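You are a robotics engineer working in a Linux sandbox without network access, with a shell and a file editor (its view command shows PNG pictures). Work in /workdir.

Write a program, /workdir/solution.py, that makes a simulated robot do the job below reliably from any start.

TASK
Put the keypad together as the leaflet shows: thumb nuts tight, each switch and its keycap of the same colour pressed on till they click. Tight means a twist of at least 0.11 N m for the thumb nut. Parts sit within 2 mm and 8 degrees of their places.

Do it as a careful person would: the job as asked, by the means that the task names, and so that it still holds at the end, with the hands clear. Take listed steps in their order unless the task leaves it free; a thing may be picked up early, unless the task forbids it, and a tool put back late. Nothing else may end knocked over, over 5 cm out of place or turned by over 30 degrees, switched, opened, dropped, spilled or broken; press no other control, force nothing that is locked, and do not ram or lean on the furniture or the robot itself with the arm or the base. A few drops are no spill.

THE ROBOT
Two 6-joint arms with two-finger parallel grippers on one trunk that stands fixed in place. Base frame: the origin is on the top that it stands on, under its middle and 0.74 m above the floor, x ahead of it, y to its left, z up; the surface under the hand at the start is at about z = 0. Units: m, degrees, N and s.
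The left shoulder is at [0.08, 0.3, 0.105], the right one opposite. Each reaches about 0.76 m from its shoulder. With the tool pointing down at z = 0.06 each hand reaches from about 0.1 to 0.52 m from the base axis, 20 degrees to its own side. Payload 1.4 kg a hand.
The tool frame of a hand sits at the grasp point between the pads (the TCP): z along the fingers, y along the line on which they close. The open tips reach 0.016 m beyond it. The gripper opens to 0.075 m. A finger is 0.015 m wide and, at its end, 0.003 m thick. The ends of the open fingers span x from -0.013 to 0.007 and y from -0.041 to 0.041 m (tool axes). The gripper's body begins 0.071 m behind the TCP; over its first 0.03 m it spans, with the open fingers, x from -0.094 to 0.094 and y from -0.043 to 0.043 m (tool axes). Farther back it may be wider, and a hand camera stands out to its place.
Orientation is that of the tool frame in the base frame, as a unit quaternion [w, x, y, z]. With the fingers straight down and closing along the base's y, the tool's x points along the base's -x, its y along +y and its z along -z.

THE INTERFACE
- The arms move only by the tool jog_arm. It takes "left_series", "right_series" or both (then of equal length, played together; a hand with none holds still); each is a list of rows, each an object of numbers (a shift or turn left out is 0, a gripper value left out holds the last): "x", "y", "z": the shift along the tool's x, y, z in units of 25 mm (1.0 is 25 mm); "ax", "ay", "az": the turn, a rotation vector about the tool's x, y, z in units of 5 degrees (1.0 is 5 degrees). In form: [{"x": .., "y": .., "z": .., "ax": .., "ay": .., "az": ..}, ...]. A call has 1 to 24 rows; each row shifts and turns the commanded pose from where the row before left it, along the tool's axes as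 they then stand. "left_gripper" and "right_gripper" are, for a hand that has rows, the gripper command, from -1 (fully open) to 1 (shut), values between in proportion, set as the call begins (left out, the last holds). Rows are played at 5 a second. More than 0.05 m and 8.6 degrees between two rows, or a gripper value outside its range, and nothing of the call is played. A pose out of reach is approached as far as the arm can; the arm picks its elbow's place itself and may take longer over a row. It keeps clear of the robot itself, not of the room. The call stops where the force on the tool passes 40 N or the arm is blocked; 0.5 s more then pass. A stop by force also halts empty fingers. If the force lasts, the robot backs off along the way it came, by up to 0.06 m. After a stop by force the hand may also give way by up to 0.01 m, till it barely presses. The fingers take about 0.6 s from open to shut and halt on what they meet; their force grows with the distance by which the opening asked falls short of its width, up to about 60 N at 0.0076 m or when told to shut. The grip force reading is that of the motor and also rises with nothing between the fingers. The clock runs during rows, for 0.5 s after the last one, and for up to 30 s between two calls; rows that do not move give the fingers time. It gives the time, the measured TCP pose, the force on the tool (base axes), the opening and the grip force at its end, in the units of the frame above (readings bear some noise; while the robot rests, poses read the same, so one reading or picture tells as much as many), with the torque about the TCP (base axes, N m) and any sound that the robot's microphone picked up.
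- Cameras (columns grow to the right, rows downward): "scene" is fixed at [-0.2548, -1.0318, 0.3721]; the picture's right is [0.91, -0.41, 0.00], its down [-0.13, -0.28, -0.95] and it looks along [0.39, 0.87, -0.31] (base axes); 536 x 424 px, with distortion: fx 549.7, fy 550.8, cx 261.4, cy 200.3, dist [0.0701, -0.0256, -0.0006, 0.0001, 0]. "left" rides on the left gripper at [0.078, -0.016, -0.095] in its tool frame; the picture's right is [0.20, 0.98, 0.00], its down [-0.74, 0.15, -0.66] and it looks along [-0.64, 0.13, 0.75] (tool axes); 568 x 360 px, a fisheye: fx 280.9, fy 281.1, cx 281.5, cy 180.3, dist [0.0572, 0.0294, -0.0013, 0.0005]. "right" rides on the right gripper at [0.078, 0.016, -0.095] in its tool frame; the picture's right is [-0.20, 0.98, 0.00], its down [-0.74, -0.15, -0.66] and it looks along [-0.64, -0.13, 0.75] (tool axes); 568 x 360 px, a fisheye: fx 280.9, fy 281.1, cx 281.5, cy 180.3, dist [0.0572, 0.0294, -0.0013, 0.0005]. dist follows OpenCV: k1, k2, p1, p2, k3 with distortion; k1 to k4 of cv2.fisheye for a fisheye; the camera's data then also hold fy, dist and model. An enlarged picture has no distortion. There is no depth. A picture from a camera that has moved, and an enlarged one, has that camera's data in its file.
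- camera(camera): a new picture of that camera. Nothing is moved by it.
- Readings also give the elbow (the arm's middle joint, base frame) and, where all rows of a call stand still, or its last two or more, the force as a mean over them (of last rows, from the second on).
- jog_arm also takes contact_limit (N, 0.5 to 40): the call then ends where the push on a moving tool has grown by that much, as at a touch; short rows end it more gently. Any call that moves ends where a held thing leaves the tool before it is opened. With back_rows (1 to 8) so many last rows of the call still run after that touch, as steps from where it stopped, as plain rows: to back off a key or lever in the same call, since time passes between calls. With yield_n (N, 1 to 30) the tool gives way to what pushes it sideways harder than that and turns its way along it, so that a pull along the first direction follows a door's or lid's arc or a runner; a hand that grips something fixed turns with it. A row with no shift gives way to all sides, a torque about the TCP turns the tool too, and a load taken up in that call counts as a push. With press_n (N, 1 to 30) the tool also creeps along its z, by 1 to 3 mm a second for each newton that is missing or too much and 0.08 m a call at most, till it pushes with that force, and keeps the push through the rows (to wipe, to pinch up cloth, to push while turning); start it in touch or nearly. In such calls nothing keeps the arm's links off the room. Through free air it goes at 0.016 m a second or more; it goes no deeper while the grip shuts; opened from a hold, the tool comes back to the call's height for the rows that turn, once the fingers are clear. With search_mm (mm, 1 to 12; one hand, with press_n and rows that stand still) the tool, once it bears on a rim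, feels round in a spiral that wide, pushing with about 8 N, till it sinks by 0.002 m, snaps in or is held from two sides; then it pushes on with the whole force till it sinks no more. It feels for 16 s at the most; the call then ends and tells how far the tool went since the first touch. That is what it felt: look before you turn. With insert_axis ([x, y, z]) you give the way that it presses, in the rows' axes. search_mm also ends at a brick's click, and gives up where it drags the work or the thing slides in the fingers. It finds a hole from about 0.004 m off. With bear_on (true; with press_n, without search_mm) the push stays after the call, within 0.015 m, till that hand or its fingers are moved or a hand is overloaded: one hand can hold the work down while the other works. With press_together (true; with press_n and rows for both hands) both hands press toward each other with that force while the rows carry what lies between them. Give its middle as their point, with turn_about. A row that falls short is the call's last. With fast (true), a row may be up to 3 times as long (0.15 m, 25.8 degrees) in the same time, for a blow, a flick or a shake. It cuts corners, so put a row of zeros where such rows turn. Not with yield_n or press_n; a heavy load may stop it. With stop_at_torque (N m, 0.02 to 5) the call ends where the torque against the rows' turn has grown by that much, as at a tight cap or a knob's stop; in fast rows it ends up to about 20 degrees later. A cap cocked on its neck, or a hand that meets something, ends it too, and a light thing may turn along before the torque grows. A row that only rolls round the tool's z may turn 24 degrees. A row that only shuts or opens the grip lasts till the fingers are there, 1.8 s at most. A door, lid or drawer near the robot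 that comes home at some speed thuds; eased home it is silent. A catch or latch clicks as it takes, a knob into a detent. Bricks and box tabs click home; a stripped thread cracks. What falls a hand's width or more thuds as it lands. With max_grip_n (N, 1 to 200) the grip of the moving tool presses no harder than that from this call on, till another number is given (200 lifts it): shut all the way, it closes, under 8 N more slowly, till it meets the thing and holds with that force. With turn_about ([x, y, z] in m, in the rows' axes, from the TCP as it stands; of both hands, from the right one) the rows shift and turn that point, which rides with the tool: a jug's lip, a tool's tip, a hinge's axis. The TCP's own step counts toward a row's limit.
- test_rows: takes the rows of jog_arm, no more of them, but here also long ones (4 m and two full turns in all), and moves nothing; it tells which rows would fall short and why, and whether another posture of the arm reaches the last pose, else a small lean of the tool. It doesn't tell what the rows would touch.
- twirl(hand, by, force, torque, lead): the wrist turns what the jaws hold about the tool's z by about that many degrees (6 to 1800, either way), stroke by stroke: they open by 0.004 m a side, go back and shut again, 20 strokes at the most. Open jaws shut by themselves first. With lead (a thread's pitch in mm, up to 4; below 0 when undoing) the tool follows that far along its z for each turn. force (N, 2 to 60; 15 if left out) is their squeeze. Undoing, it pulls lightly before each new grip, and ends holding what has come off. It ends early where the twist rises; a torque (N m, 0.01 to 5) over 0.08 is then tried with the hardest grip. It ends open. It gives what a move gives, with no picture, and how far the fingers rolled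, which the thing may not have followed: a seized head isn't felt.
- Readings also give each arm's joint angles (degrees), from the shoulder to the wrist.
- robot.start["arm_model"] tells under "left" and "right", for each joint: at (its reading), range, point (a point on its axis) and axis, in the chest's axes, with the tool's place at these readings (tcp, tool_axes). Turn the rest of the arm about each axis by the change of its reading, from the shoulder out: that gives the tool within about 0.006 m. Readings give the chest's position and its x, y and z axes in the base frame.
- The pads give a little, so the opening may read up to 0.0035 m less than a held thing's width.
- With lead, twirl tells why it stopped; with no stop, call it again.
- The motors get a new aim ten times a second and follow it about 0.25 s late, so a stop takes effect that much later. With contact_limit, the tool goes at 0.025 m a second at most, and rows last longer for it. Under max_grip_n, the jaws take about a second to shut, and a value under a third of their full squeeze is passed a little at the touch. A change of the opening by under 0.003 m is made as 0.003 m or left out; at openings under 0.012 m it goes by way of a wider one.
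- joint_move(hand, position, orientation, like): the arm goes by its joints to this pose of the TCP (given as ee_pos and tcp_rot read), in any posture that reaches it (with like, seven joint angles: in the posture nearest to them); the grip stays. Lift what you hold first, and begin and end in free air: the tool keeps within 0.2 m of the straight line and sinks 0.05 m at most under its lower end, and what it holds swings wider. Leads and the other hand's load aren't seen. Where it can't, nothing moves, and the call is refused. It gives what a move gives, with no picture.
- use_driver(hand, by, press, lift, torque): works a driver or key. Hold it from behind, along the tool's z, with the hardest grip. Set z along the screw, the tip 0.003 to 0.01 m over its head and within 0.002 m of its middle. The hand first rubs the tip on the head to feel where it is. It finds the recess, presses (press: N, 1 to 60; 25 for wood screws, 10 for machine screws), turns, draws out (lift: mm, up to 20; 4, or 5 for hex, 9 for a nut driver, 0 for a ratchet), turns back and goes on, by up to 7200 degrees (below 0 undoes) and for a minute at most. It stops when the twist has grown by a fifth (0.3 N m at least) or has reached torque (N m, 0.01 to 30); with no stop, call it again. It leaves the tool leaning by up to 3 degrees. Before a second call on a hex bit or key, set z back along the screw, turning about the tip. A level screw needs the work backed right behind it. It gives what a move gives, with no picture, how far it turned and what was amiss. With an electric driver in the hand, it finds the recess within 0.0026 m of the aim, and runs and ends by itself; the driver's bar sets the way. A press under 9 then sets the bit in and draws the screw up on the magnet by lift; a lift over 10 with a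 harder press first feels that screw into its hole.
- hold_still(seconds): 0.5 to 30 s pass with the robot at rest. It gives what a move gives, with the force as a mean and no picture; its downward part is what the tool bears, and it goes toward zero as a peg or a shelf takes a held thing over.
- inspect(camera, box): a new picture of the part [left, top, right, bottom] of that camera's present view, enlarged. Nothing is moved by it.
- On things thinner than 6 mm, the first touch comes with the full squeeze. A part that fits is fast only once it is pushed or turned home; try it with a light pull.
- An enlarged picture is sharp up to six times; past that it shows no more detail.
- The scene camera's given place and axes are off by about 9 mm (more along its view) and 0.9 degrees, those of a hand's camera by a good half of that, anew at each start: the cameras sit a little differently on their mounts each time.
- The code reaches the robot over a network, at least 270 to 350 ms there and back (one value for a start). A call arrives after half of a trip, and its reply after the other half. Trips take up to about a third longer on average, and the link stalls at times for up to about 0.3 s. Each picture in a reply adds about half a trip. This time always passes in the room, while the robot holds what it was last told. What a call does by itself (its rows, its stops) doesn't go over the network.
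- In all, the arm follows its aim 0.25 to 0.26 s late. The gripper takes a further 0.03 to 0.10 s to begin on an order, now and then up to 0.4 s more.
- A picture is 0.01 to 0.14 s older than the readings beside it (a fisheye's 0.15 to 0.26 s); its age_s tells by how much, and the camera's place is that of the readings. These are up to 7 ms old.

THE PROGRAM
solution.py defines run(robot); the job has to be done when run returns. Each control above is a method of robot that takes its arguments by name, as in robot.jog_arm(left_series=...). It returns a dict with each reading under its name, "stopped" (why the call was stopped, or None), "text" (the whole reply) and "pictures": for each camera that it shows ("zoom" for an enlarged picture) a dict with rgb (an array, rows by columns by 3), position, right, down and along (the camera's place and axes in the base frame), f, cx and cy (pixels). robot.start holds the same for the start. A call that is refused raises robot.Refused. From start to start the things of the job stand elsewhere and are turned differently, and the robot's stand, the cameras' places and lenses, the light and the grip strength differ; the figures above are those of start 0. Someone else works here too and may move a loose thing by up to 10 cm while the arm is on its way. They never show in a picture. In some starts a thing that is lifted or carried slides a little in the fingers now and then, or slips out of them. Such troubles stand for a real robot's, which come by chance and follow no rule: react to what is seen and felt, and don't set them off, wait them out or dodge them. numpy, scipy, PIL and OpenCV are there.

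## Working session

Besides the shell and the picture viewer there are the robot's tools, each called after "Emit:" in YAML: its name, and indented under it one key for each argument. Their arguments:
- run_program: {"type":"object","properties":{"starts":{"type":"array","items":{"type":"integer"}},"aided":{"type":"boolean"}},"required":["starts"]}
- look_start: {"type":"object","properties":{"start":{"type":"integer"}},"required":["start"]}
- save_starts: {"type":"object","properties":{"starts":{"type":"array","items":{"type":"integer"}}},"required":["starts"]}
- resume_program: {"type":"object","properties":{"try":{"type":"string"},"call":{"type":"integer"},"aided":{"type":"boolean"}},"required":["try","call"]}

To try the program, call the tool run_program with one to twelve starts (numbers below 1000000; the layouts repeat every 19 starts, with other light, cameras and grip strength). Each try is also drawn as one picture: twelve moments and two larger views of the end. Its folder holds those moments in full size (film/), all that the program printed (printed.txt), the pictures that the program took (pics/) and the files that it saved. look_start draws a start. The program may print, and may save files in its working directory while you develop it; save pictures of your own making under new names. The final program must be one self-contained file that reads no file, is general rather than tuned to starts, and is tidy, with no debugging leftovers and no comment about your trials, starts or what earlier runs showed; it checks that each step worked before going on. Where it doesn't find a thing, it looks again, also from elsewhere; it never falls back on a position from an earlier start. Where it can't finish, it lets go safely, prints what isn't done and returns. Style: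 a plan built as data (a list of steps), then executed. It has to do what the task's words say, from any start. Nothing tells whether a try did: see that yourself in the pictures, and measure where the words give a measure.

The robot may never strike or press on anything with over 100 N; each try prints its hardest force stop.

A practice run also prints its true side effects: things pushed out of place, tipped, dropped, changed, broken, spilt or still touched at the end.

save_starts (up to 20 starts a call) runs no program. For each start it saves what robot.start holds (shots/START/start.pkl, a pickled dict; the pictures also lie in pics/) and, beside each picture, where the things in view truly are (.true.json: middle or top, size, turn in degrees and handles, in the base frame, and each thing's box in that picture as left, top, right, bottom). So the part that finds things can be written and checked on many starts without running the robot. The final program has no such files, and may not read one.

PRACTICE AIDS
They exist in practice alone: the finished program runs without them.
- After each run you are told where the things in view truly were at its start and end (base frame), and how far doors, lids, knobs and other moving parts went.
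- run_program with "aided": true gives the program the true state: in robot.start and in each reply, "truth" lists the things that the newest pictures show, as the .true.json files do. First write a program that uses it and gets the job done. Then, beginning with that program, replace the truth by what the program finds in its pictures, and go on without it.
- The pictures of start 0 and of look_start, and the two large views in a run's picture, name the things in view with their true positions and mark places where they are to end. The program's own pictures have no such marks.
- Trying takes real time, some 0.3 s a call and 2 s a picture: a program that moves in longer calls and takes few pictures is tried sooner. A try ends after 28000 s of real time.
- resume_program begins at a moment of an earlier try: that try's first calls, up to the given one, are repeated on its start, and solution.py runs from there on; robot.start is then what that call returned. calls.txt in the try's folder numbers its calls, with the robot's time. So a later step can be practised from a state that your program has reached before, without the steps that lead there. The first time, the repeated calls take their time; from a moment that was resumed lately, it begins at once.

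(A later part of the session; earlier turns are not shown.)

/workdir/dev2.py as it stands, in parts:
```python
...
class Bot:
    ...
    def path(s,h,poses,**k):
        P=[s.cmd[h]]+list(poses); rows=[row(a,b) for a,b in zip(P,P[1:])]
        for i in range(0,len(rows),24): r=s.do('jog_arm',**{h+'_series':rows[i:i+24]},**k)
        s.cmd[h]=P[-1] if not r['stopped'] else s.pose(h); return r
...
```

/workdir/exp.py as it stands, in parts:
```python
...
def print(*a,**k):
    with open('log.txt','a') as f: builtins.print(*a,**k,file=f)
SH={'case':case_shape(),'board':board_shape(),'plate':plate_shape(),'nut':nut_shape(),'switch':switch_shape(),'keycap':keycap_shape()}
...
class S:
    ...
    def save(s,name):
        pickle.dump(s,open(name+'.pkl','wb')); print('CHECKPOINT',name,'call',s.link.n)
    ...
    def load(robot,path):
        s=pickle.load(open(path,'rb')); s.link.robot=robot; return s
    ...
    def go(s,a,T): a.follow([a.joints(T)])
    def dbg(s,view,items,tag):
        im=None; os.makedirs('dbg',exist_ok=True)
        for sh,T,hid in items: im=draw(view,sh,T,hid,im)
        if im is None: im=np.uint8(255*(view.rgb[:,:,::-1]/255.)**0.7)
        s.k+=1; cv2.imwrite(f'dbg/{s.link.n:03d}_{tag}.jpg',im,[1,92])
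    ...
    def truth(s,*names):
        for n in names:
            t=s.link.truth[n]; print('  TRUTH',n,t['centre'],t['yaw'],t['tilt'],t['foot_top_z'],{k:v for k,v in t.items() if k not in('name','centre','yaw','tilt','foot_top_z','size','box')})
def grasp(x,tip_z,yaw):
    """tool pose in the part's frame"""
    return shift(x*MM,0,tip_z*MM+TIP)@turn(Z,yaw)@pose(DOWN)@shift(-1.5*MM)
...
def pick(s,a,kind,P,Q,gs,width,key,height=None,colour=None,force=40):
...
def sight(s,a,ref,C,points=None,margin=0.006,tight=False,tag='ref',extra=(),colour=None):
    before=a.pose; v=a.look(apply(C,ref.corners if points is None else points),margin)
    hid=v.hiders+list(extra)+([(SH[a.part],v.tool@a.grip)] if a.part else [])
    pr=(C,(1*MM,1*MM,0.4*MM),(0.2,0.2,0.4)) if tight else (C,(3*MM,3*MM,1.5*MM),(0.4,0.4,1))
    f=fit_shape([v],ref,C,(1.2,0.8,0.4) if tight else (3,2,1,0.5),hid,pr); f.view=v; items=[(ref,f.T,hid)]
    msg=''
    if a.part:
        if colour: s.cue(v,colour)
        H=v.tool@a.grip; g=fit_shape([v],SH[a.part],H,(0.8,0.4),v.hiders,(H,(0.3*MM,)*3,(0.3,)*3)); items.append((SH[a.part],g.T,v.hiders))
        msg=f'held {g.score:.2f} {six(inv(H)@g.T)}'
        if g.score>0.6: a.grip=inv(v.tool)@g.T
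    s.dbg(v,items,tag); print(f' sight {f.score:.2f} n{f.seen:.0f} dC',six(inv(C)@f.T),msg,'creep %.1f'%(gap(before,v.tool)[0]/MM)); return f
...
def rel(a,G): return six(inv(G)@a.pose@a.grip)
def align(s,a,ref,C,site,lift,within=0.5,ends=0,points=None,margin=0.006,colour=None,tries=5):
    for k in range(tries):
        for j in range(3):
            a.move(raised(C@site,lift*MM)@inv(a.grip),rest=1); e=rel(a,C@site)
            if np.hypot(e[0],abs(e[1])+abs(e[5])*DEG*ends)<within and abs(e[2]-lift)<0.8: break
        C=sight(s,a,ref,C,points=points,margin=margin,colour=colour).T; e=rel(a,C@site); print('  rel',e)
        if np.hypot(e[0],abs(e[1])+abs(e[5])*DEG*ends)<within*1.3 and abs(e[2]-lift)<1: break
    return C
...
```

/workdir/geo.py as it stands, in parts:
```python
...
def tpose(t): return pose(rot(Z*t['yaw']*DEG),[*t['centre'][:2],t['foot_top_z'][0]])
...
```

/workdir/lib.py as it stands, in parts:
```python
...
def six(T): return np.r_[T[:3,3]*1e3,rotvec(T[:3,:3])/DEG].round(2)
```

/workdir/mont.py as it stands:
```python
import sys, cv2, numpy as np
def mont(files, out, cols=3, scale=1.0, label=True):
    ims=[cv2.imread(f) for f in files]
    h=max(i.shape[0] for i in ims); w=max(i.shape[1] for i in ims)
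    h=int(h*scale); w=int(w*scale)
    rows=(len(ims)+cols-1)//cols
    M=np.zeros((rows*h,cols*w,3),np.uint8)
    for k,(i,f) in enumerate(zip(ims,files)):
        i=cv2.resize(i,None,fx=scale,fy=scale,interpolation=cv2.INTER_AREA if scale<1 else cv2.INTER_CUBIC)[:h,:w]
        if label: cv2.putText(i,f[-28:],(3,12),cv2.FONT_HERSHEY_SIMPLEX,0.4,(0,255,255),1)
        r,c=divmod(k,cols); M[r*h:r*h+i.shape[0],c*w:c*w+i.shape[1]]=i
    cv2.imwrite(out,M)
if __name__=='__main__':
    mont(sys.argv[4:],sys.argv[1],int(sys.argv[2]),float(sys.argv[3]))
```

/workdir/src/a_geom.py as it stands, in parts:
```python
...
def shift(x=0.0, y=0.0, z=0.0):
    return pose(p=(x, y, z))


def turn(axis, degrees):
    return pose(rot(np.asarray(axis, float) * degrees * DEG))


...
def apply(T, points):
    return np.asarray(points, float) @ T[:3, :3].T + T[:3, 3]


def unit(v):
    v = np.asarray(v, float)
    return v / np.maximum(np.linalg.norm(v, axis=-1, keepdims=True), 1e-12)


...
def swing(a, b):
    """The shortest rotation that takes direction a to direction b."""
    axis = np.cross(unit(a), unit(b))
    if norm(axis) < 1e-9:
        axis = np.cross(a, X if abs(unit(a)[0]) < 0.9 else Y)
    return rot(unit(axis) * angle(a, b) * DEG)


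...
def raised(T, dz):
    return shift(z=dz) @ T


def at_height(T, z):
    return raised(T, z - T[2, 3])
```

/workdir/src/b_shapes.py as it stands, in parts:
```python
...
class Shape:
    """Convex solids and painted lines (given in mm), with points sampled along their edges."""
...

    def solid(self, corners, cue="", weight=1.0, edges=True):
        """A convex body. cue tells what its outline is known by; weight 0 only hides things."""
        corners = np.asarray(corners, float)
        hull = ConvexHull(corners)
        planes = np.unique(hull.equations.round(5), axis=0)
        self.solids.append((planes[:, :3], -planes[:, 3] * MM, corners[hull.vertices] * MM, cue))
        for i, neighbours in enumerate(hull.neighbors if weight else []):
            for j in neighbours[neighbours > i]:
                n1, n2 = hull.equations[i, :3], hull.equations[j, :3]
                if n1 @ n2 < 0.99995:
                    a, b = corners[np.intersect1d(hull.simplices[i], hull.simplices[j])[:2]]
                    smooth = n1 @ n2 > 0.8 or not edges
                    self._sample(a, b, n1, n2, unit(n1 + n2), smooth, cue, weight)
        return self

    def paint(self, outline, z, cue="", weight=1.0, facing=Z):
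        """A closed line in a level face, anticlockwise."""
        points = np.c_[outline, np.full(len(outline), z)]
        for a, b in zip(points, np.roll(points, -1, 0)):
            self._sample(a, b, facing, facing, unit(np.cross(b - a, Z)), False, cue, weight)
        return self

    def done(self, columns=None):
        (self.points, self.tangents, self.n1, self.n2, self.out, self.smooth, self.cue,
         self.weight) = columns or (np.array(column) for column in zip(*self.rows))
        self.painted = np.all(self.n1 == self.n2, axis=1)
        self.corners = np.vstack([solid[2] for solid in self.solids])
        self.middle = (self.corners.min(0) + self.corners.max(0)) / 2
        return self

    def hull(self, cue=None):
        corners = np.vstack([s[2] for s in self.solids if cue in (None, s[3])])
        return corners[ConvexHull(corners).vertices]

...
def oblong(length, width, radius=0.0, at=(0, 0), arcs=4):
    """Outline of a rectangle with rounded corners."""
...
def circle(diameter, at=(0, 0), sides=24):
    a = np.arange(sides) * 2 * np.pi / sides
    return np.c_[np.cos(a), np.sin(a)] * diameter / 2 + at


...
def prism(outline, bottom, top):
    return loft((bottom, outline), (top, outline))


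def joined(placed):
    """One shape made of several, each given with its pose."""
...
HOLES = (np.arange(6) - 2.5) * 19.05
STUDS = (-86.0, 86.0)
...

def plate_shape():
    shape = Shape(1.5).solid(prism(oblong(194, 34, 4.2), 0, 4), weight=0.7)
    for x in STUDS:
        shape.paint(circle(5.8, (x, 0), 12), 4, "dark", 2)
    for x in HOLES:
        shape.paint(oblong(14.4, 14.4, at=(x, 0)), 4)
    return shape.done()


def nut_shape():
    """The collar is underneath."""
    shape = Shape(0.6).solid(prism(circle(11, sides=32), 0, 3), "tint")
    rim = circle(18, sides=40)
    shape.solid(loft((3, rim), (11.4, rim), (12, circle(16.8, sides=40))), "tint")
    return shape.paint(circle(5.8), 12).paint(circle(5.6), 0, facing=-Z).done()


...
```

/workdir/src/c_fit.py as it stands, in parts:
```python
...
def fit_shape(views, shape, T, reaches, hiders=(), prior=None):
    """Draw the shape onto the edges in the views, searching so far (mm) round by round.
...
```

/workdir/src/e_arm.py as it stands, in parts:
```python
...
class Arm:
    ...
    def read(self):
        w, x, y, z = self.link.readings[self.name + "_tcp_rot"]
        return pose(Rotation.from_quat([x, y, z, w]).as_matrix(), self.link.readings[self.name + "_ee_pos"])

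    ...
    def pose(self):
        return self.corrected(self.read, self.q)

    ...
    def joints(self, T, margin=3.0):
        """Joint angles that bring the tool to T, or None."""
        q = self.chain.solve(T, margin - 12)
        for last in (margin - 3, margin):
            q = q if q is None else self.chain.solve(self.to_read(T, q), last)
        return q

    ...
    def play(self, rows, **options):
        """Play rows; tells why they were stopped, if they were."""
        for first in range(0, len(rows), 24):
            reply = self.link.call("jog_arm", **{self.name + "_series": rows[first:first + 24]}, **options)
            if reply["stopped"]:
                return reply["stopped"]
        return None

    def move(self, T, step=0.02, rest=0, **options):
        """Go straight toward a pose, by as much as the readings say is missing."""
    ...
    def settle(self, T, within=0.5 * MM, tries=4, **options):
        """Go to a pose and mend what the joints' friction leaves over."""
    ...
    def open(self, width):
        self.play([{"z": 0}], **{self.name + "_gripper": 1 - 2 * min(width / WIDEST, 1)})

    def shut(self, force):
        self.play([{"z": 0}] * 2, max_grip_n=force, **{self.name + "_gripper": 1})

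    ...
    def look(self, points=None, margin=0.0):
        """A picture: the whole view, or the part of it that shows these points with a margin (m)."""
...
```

View /workdir/v/a.png

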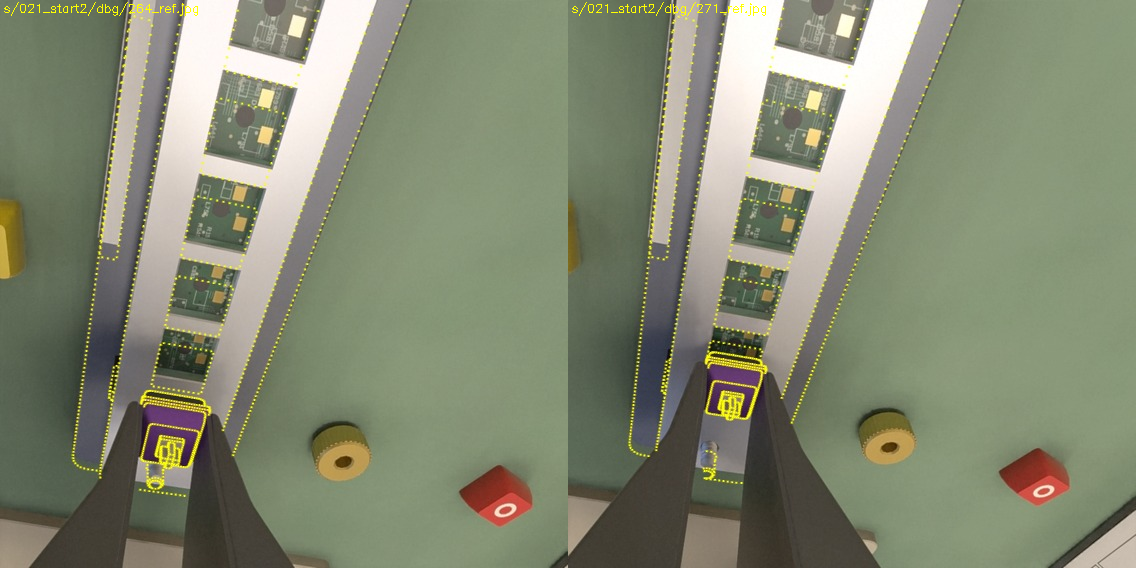

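```bash
cd /workdir && python3 - <<'E'
s=open('src/b_shapes.py').read()
s=s.replace('''    def solid(self, corners, cue="", weight=1.0, edges=True):''','''    def solid(self, corners, cue="", weight=1.0, edges=True, opaque=True):''')
s=s.replace('''        self.solids.append((planes[:, :3], -planes[:, 3] * MM, corners[hull.vertices] * MM, cue))
''','''        if opaque:
            self.solids.append((planes[:, :3], -planes[:, 3] * MM, corners[hull.vertices] * MM, cue))
''')
i=s.index("def plate_shape"); j=s.index("def nut_shape")
s=s[:i]+'''def plate_shape():
    outline = oblong(194, 34, 4.2)
    shape = Shape(1.5).solid(prism(outline, 0, 4), weight=0.7, opaque=False)
    for side in (-1, 1):
        end = np.vstack([outline[outline[:, 0] > 0], [(HOLES[-1] + 7.2, y) for y in (-17, 17)]])
        shape.solid(prism(end * side, 0, 4), weight=0)
        shape.solid(prism(oblong(112, 9.8, at=(0, side * 12.1)), 0, 4), weight=0)
        shape.paint(circle(5.8, (side * STUDS[1], 0), 12), 4, "dark", 2)
    for x in HOLES:
        shape.paint(oblong(14.4, 14.4, at=(x, 0)), 4).paint(oblong(14.4, 14.4, at=(x, 0)), 0)
    for x in (HOLES[1:] + HOLES[:-1]) / 2:
        shape.solid(prism(oblong(4.65, 15, at=(x, 0)), 0, 4), weight=0)
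    return shape.done()


'''+s[j:]
open('src/b_shapes.py','w').write(s)
s=open('exp.py').read()
s=s.replace("""f=fit_shape([v],ref,C,(1.2,0.8,0.4) if tight else (3,2,1,0.5),hid,pr); f.view=v""","""fs=[fit_shape([v],ref,C@shift(x*MM,y*MM),(2.5,1.5,1,0.5),hid,pr) for x,y in ((0,0),(3,0),(-3,0),(6,0),(-6,0),(0,3),(0,-3))]; f=max(fs,key=lambda f:f.score); print('   ',[round(float(g.score),2) for g in fs]); f.view=v""")
open('exp.py','w').write(s)
E
cat > solution.py <<'E'
import sys; sys.path.insert(0,'/workdir')
from exp import *
from exp import print
def run(robot):
    s=S.load(robot,'/workdir/runs/021_start2/c_switch.pkl'); case=SH['case']; C=s.C; a=s.L; tr=s.link.truth
    ref=joined([(case,np.eye(4)),(SH['board'],shift(z=15.25*MM)),(SH['plate'],shift(z=18*MM)),(SH['nut'],shift(-86*MM,0,22*MM))])
    for kind,z,tip,lift,w in (('switch',17.5,4.5,6,0.016),('keycap',29,1.5,7,0.018)):
        P=tpose(tr['purple '+kind]); site=shift(HOLES[5]*MM,0,z*MM); g=grasp(0,tip,0)
        def good(k):
            try: return -abs(a.joints(P@turn(Z,90*k)@grasp(0,tip,0))[5])
            except TypeError: return -1e3
        if kind=='keycap':
            P=P@turn(Z,90*max(range(4),key=good))
            g=pick(s,a,kind,P,C@site,[grasp(0,tip,0)],w,kind,height=0,colour='purple',force=30)
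            a.move(at_height(a.pose,0.075)); s.go(a,raised(C@site,0.025)@inv(a.grip))
        a.shut(200)
        C=sight(s,a,ref,C,colour='purple').T; C=align(s,a,ref,C,site,lift,colour='purple',tries=3); s.C=C; s.save('c_'+kind)
        axis=(a.read[:3,:3].T@-Z).tolist()
        a.play([{'z':0}]*4,press_n=25,search_mm=3,insert_axis=axis); print('  searched',rel(a,C@site),s.link.readings['left_ft_force'],s.link.readings['t'])
        v=a.look(apply(C@site,(0,0,0.008)),0.025); s.dbg(v,[],'in'); s.truth('purple '+kind)
        a.play([{'z':0}]*2); print('  after',rel(a,C@site),s.link.readings['left_ft_force'])
        a.open(w+0.008); a.part=None; a.move(raised(C@site,0.045)@g); a.move(raised(C@site,0.03)@g); a.open(0.05)
        v=a.look(apply(C@site,(0,0,0.008)),0.025); s.dbg(v,[],'out'); s.truth('purple '+kind)
        a.shut(30); top=16.2 if kind=='switch' else 11.7; G=C@site@grasp(0,top,0); a.settle(raised(G,0.005))
        r=a.play([{'z':0}]*15,press_n=28,insert_axis=axis); print('  pressed',six(inv(G)@a.pose),s.link.readings['left_ft_force'])
        v=a.look(apply(C@site,(0,0,0.008)),0.025); s.dbg(v,[],'press'); s.truth('purple '+kind)
        a.move(raised(a.pose,0.03)); a.move(raised(C@site,0.03)@g); a.open(0.075)
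        v=a.look(apply(C@site,(0,0,0.008)),0.025); s.dbg(v,[],'end'); s.truth('purple '+kind)
        ref=joined([(ref,np.eye(4)),(SH[kind],site)])
    s.save('c9')
E
```

```text
(no output)
```

Emit:
resume_program:
  try: "runs/021_start2"
  call: 271
  aided: true

```text
start 2: the program ran to its end; ended at 653 s after 74 calls; force stops 0; side effects: none; picture: runs/022_start2/film.png
truly, at the start (base frame, m): keypad case middle [0.3, 0.07, 0.015], turned -90.0 degrees; circuit board middle [0.397, 0.344, 0.013], turned -95.0 degrees; switch plate middle [0.347, -0.177, 0.016], turned -92.0 degrees; thumb nut middle [0.249, 0.201, 0.006], turned -30.0 degrees; thumb nut middle [0.364, -0.013, 0.006], turned -152.0 degrees; orange switch middle [0.449, 0.172, 0.008], turned -173.0 degrees; yellow switch middle [0.159, 0.279, 0.006], turned -13.0 degrees; green switch middle [0.39, 0.436, 0.014], turned -4.0 degrees; blue switch middle [0.29, 0.214, 0.008], turned -134.0 degrees; purple switch middle [0.107, 0.112, 0.008], turned -5.0 degrees; red keycap middle [0.432, -0.024, 0.006], turned 157.0 degrees; orange keycap middle [0.338, -0.312, 0.006], turned 57.0 degrees; yellow keycap middle [0.244, 0.037, 0.006], turned -173.0 degrees; green keycap middle [0.202, -0.254, 0.012], turned -58.0 degrees; blue keycap middle [0.132, -0.122, 0.01], turned 120.0 degrees; purple keycap middle [0.166, -0.017, 0.006], turned 84.0 degrees
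truly, at the end (base frame, m): keypad case middle [0.3, 0.07, 0.015], turned -90.0 degrees; circuit board middle [0.302, 0.07, 0.014], turned -90.0 degrees; switch plate middle [0.3, 0.071, 0.02], turned -90.0 degrees; thumb nut middle [0.3, 0.156, 0.028], turned -35.0 degrees; thumb nut middle [0.364, -0.013, 0.006], turned -152.0 degrees; red switch middle [0.119, 0.365, 0.008], turned -171.0 degrees; orange switch middle [0.449, 0.172, 0.008], turned -173.0 degrees; yellow switch middle [0.159, 0.279, 0.006], turned -13.0 degrees; green switch middle [0.39, 0.436, 0.014], turned -4.0 degrees; blue switch middle [0.29, 0.214, 0.008], turned -134.0 degrees; purple switch middle [0.3, 0.023, 0.025], turned 0.0 degrees; red keycap middle [0.432, -0.024, 0.006], turned 157.0 degrees; orange keycap middle [0.338, -0.312, 0.006], turned 57.0 degrees; yellow keycap middle [0.244, 0.037, 0.006], turned -173.0 degrees; green keycap middle [0.202, -0.254, 0.012], turned -58.0 degrees; blue keycap middle [0.132, -0.122, 0.01], turned 120.0 degrees
```

```bash
cd /workdir && grep -v -E "^  err|(down|up) pose" runs/022_start2/log.txt | cut -c1-300;  python3 mont.py v/a.png 4 0.6 $(ls runs/022_start2/dbg/*{_in,_out,_press,_end}.jpg | sort)
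```

```text
    [0.58, 0.56, 0.76, 0.54, 0.76, 0.55, 0.17]
 sight 0.76 n674 dC [-4.51  0.26 -0.3  -0.15  0.22 -0.01] held 0.69 [ 0.01 -0.03  0.01  0.02 -0.03  0.03] creep 0.0
    [0.77, 0.58, 0.58, 0.57, 0.57, 0.25, 0.29]
 sight 0.77 n667 dC [ 0.14  0.08 -0.05 -0.03  0.09 -0.02] held 0.70 [ 0.02  0.02  0.01 -0.   -0.03  0.03] creep 0.0
  rel [-0.35  0.94  6.15  0.33  0.08  0.03]
    [0.77, 0.59, 0.58, 0.57, 0.57, 0.24, 0.54]
 sight 0.77 n671 dC [-0.11 -0.31 -0.05 -0.04  0.01  0.05] held 0.70 [ 0.01 -0.01 -0.01  0.01 -0.04  0.03] creep 0.0
  rel [ 0.45  0.71  6.38  0.14 -0.21  0.01]
    [0.77, 0.61, 0.59, 0.59, 0.57, 0.24, 0.77]
 sight 0.77 n669 dC [ 0.65 -0.73 -0.01 -0.    0.02 -0.07] held 0.70 [ 0.02  0.01 -0.01  0.   -0.04  0.03] creep 0.0
  rel [-0.28  0.9   6.68  0.15  0.06  0.12]
CHECKPOINT c_switch call 285
   [286 jog_arm] None ['the left tool went since the first touch: [0.0, -0.0001, 0.0]']
  searched [ 1.33  0.51 -0.46  0.63  0.22  0.61] [0.3, -0.9, 11.2] 557.2
  TRUTH purple switch [0.3, 0.023, 0.026] 1.0 1 [0.018, 0.034] {}
  after [ 1.23  0.56 -0.56  0.47  0.22  0.61] [-1.5, 0.4, 10.3]
  TRUTH purple switch [0.3, 0.023, 0.026] 1.0 0 [0.018, 0.034] {}
   [299 jog_arm] None ['heard: snap']
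  pressed [-0.07 -0.12  1.29 -2.43 -1.74  0.23] [-2.1, -1.2, 24.2]
  TRUTH purple switch [0.3, 0.023, 0.025] 0.0 0 [0.017, 0.033] {}
  TRUTH purple switch [0.3, 0.023, 0.025] 0.0 0 [0.017, 0.033] {}
 find keycap 0.9 [168.42 -17.67  -0.01  -0.13   0.17 -96.66] [-0.23  0.07 -0.56]
 pre 0.86 [168.77 -17.28  -0.08  -0.03   0.21 -96.79]
  shut pose [169.5 -19.2  17.3] F [0.9, -2.0, 3.0] T [0.01, 0.02, 0.03] w 0.017 30.2
 held 0.8 [ 1.34  0.28 -0.43  0.46  0.22 -0.06]
    [0.76, 0.52, 0.54, 0.49, 0.52, 0.76, 0.25]
 sight 0.76 n1029 dC [-0.03  0.81  0.28  0.51 -0.04 -0.03] held 0.89 [-0.15 -0.09  0.12 -0.01  0.02  0.  ] creep 0.0
    [0.74, 0.58, 0.53, 0.54, 0.53, 0.74, 0.23]
 sight 0.74 n848 dC [-0.02  0.41  0.1   0.16 -0.08  0.05] held 0.87 [-0.1  -0.01  0.09  0.    0.03 -0.02] creep 0.0
  rel [ 0.14 -0.28  7.51 -0.12 -0.1  -0.21]
CHECKPOINT c_keycap call 326
   [327 jog_arm] None ['the left tool went since the first touch: [0.0001, -0.0001, -0.0001]']
  searched [ 1.44 -0.88 -0.59  1.09  0.   -0.38] [0.7, -1.2, 11.5] 628.0
  TRUTH purple keycap [0.166, -0.017, 0.006] 84.0 0 [0.0, 0.012] {}
  after [ 1.64 -1.28 -0.59  1.09  0.   -0.38] [0.6, 0.3, 11.0]
  TRUTH purple keycap [0.166, -0.017, 0.006] 84.0 0 [0.0, 0.012] {}
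  pressed [-1.15  1.82  1.63 -2.89 -2.15  0.08] [-2.3, -1.3, 24.5]
  TRUTH purple keycap [0.166, -0.017, 0.006] 84.0 0 [0.0, 0.012] {}
  TRUTH purple keycap [0.166, -0.017, 0.006] 84.0 0 [0.0, 0.012] {}
CHECKPOINT c9 call 345
```

View /workdir/v/a.png

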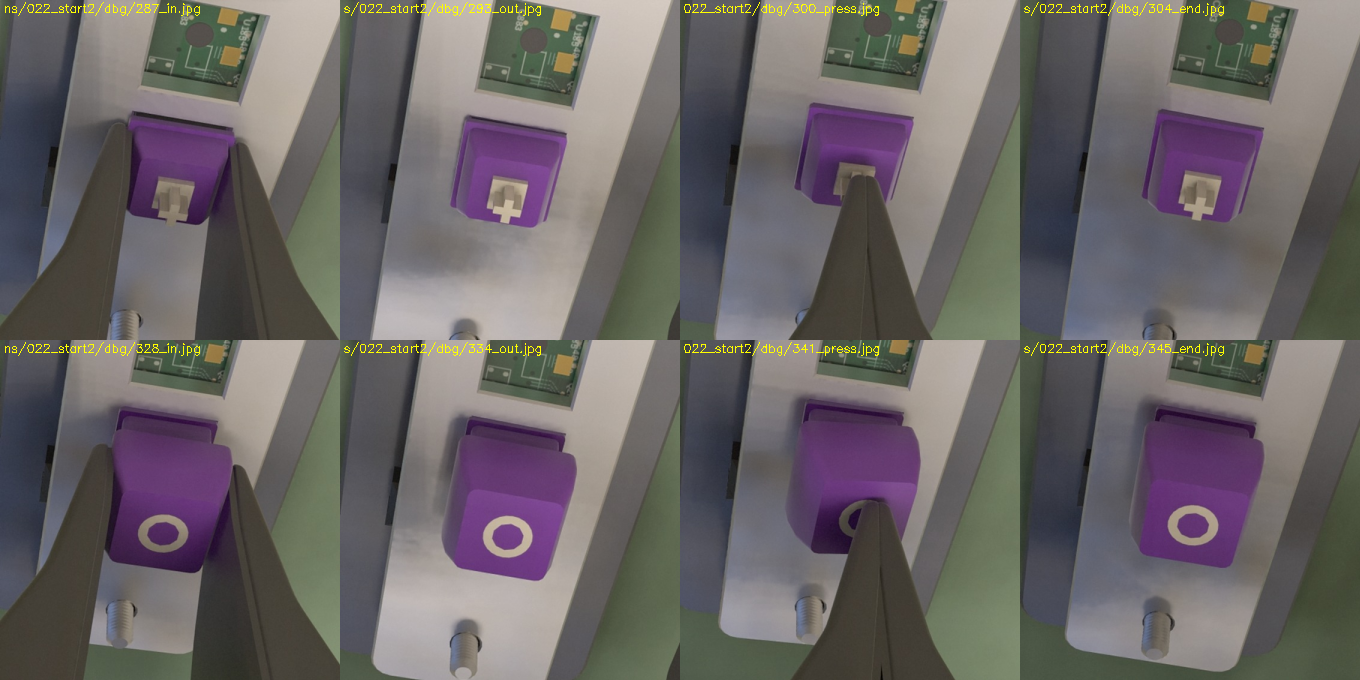

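```bash
cd /workdir && python3 - <<'E'
import cv2,glob
im=cv2.imread('start0/pics/000_left.png'); print(im.shape)
E
ls v | head -60 | tr '\n' ' '; sed -n 1,20p runs/022_start2/calls.txt; tail -22 runs/022_start2/calls.txt
```

```text
(360, 568, 3)
a.png b.png b_top.png c.png c_top.png cap.png p.png switch.png 1 1.3 s jog_arm
2 2.6 s jog_arm
3 3.0 s inspect
4 3.7 s inspect
5 5.5 s jog_arm
6 7.0 s jog_arm
7 8.2 s jog_arm
8 8.6 s inspect
9 9.2 s inspect
10 10.9 s jog_arm
11 14.7 s jog_arm
12 15.1 s inspect
13 19.1 s jog_arm
14 22.9 s jog_arm
15 23.2 s inspect
16 27.4 s jog_arm
17 28.5 s jog_arm
18 31.7 s jog_arm
19 32.1 s inspect
20 33.6 s jog_arm
324 607.6 s jog_arm
325 608.9 s jog_arm
326 609.3 s inspect
327 628.0 s jog_arm
328 628.4 s inspect
329 629.8 s jog_arm
330 631.5 s jog_arm
331 633.0 s jog_arm
332 634.1 s jog_arm
333 635.8 s jog_arm
334 636.2 s inspect
335 639.3 s jog_arm
336 640.4 s jog_arm
337 641.4 s jog_arm
338 642.6 s jog_arm
339 643.7 s jog_arm
340 647.5 s jog_arm
341 648.0 s inspect
342 649.4 s jog_arm
343 650.7 s jog_arm
344 652.5 s jog_arm
345 653.0 s inspect
```

```bash
cd /workdir && cp solution.py x_switch.py && cat > solution.py <<'E'
import sys; sys.path.insert(0,'/workdir')
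from exp import *
from exp import print
def run(robot):
    s=S.load(robot,'/workdir/runs/022_start2/c_keycap.pkl'); L,R=s.arms; log=[]
    L.move(raised(L.pose,0.07))
    def best(a,z,place):
        c=[]
        for r in range(0,360,10):
            Rm=swing(Z,z)@rot(Z*r*DEG); T=pose(Rm,place(Rm)); q=a.joints(T)
            if q is not None: c.append((abs(q[5]),T))
        return min(c,key=lambda c:c[0])[1]
    P=np.array([0.33,0.03,0.25])
    s.go(R,raised(R.pose,0.08)); s.go(L,best(L,unit([0.3,-1,0]),lambda Rm:P))
    for d in ([-0.3,1,0],[-0.1,1,-0.35],[0.2,1,0]):
        d=unit(d); c=[]
        for r in range(0,360,10):
            Rm=swing(Z,d)@rot(Z*r*DEG)@rot(Y*20*DEG); T=pose(Rm,P-0.17*d-Rm@R.mount[:3,3]); q=R.joints(T)
            if q is not None: c.append((abs(q[5]),T))
        if not c: continue
        T=min(c,key=lambda c:c[0])[1]; s.go(R,T); R.move(T,rest=1); v=R.look(apply(L.pose@L.grip,(0,0,0.004)),0.025); s.dbg(v,[],'under'); log.append((v.rgb,v.f,v.c,v.eye,L.pose@L.grip))
    pickle.dump(log,open('u.pkl','wb'))
E
```

```text
(no output)
```

Emit:
resume_program:
  try: "runs/022_start2"
  call: 326

```text
start 2: the program crashed; ended at 611 s after 1 calls; force stops 0; side effects: keys cap purple is still touched; picture: runs/023_start2/film.png
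truly, at the start (base frame, m): keypad case middle [0.3, 0.07, 0.015], turned -90.0 degrees; circuit board middle [0.397, 0.344, 0.013], turned -95.0 degrees; switch plate middle [0.347, -0.177, 0.016], turned -92.0 degrees; thumb nut middle [0.249, 0.201, 0.006], turned -30.0 degrees; thumb nut middle [0.364, -0.013, 0.006], turned -152.0 degrees; orange switch middle [0.449, 0.172, 0.008], turned -173.0 degrees; yellow switch middle [0.159, 0.279, 0.006], turned -13.0 degrees; green switch middle [0.39, 0.436, 0.014], turned -4.0 degrees; blue switch middle [0.29, 0.214, 0.008], turned -134.0 degrees; purple switch middle [0.107, 0.112, 0.008], turned -5.0 degrees; red keycap middle [0.432, -0.024, 0.006], turned 157.0 degrees; orange keycap middle [0.338, -0.312, 0.006], turned 57.0 degrees; yellow keycap middle [0.244, 0.037, 0.006], turned -173.0 degrees; green keycap middle [0.202, -0.254, 0.012], turned -58.0 degrees; blue keycap middle [0.132, -0.122, 0.01], turned 120.0 degrees; purple keycap middle [0.166, -0.017, 0.006], turned 84.0 degrees
truly, at the end (base frame, m): keypad case middle [0.3, 0.07, 0.015], turned -90.0 degrees; circuit board middle [0.302, 0.07, 0.014], turned -90.0 degrees; switch plate middle [0.3, 0.07, 0.02], turned -90.0 degrees; thumb nut middle [0.3, 0.156, 0.028], turned -35.0 degrees; thumb nut middle [0.364, -0.013, 0.006], turned -152.0 degrees; red switch middle [0.119, 0.365, 0.008], turned -171.0 degrees; orange switch middle [0.449, 0.172, 0.008], turned -173.0 degrees; green switch middle [0.39, 0.436, 0.014], turned -4.0 degrees; purple switch middle [0.3, 0.023, 0.025], turned 0.0 degrees; red keycap middle [0.432, -0.024, 0.006], turned 157.0 degrees; orange keycap middle [0.338, -0.312, 0.006], turned 57.0 degrees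; yellow keycap middle [0.244, 0.037, 0.006], turned -173.0 degrees; green keycap middle [0.202, -0.254, 0.012], turned -58.0 degrees; blue keycap middle [0.132, -0.122, 0.01], turned 120.0 degrees; purple keycap middle [0.3, 0.023, 0.112], turned 90.0 degrees; keycap board middle [0.262, -0.174, 0.007], turned -92.0 degrees
Traceback (most recent call last):
  File "solution.py", line 14, in run
    s.go(R,raised(R.pose,0.08)); s.go(L,best(L,unit([0.3,-1,0]),lambda Rm:P))
    ~~~~^^^^^^^^^^^^^^^^^^^^^^^
  File "/workdir/exp.py", line 31, in go
    def go(s,a,T): a.follow([a.joints(T)])
                   ~~~~~~~~^^^^^^^^^^^^^^^
  File "/workdir/src/e_arm.py", line 142, in follow
    for count in itertools.count(int(np.abs(b - a).max() / 12) + 1):
                                            ~~^~~
TypeError: unsupported operand type(s) for -: 'NoneType' and 'float'
```

```bash
cd /workdir && python3 mont.py v/a.png 3 0.9 $(ls runs/023_start2/dbg/*.jpg | sort)
```

```text
ls: cannot access 'runs/023_start2/dbg/*.jpg': No such file or directory
Traceback (most recent call last):
  File "/workdir/mont.py", line 14, in <module>
    mont(sys.argv[4:],sys.argv[1],int(sys.argv[2]),float(sys.argv[3]))
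    ~~~~^^^^^^^^^^^^^^^^^^^^^^^^^^^^^^^^^^^^^^^^^^^^^^^^^^^^^^^^^^^^^^
  File "/workdir/mont.py", line 4, in mont
    h=max(i.shape[0] for i in ims); w=max(i.shape[1] for i in ims)
ValueError: max() iterable argument is empty
```

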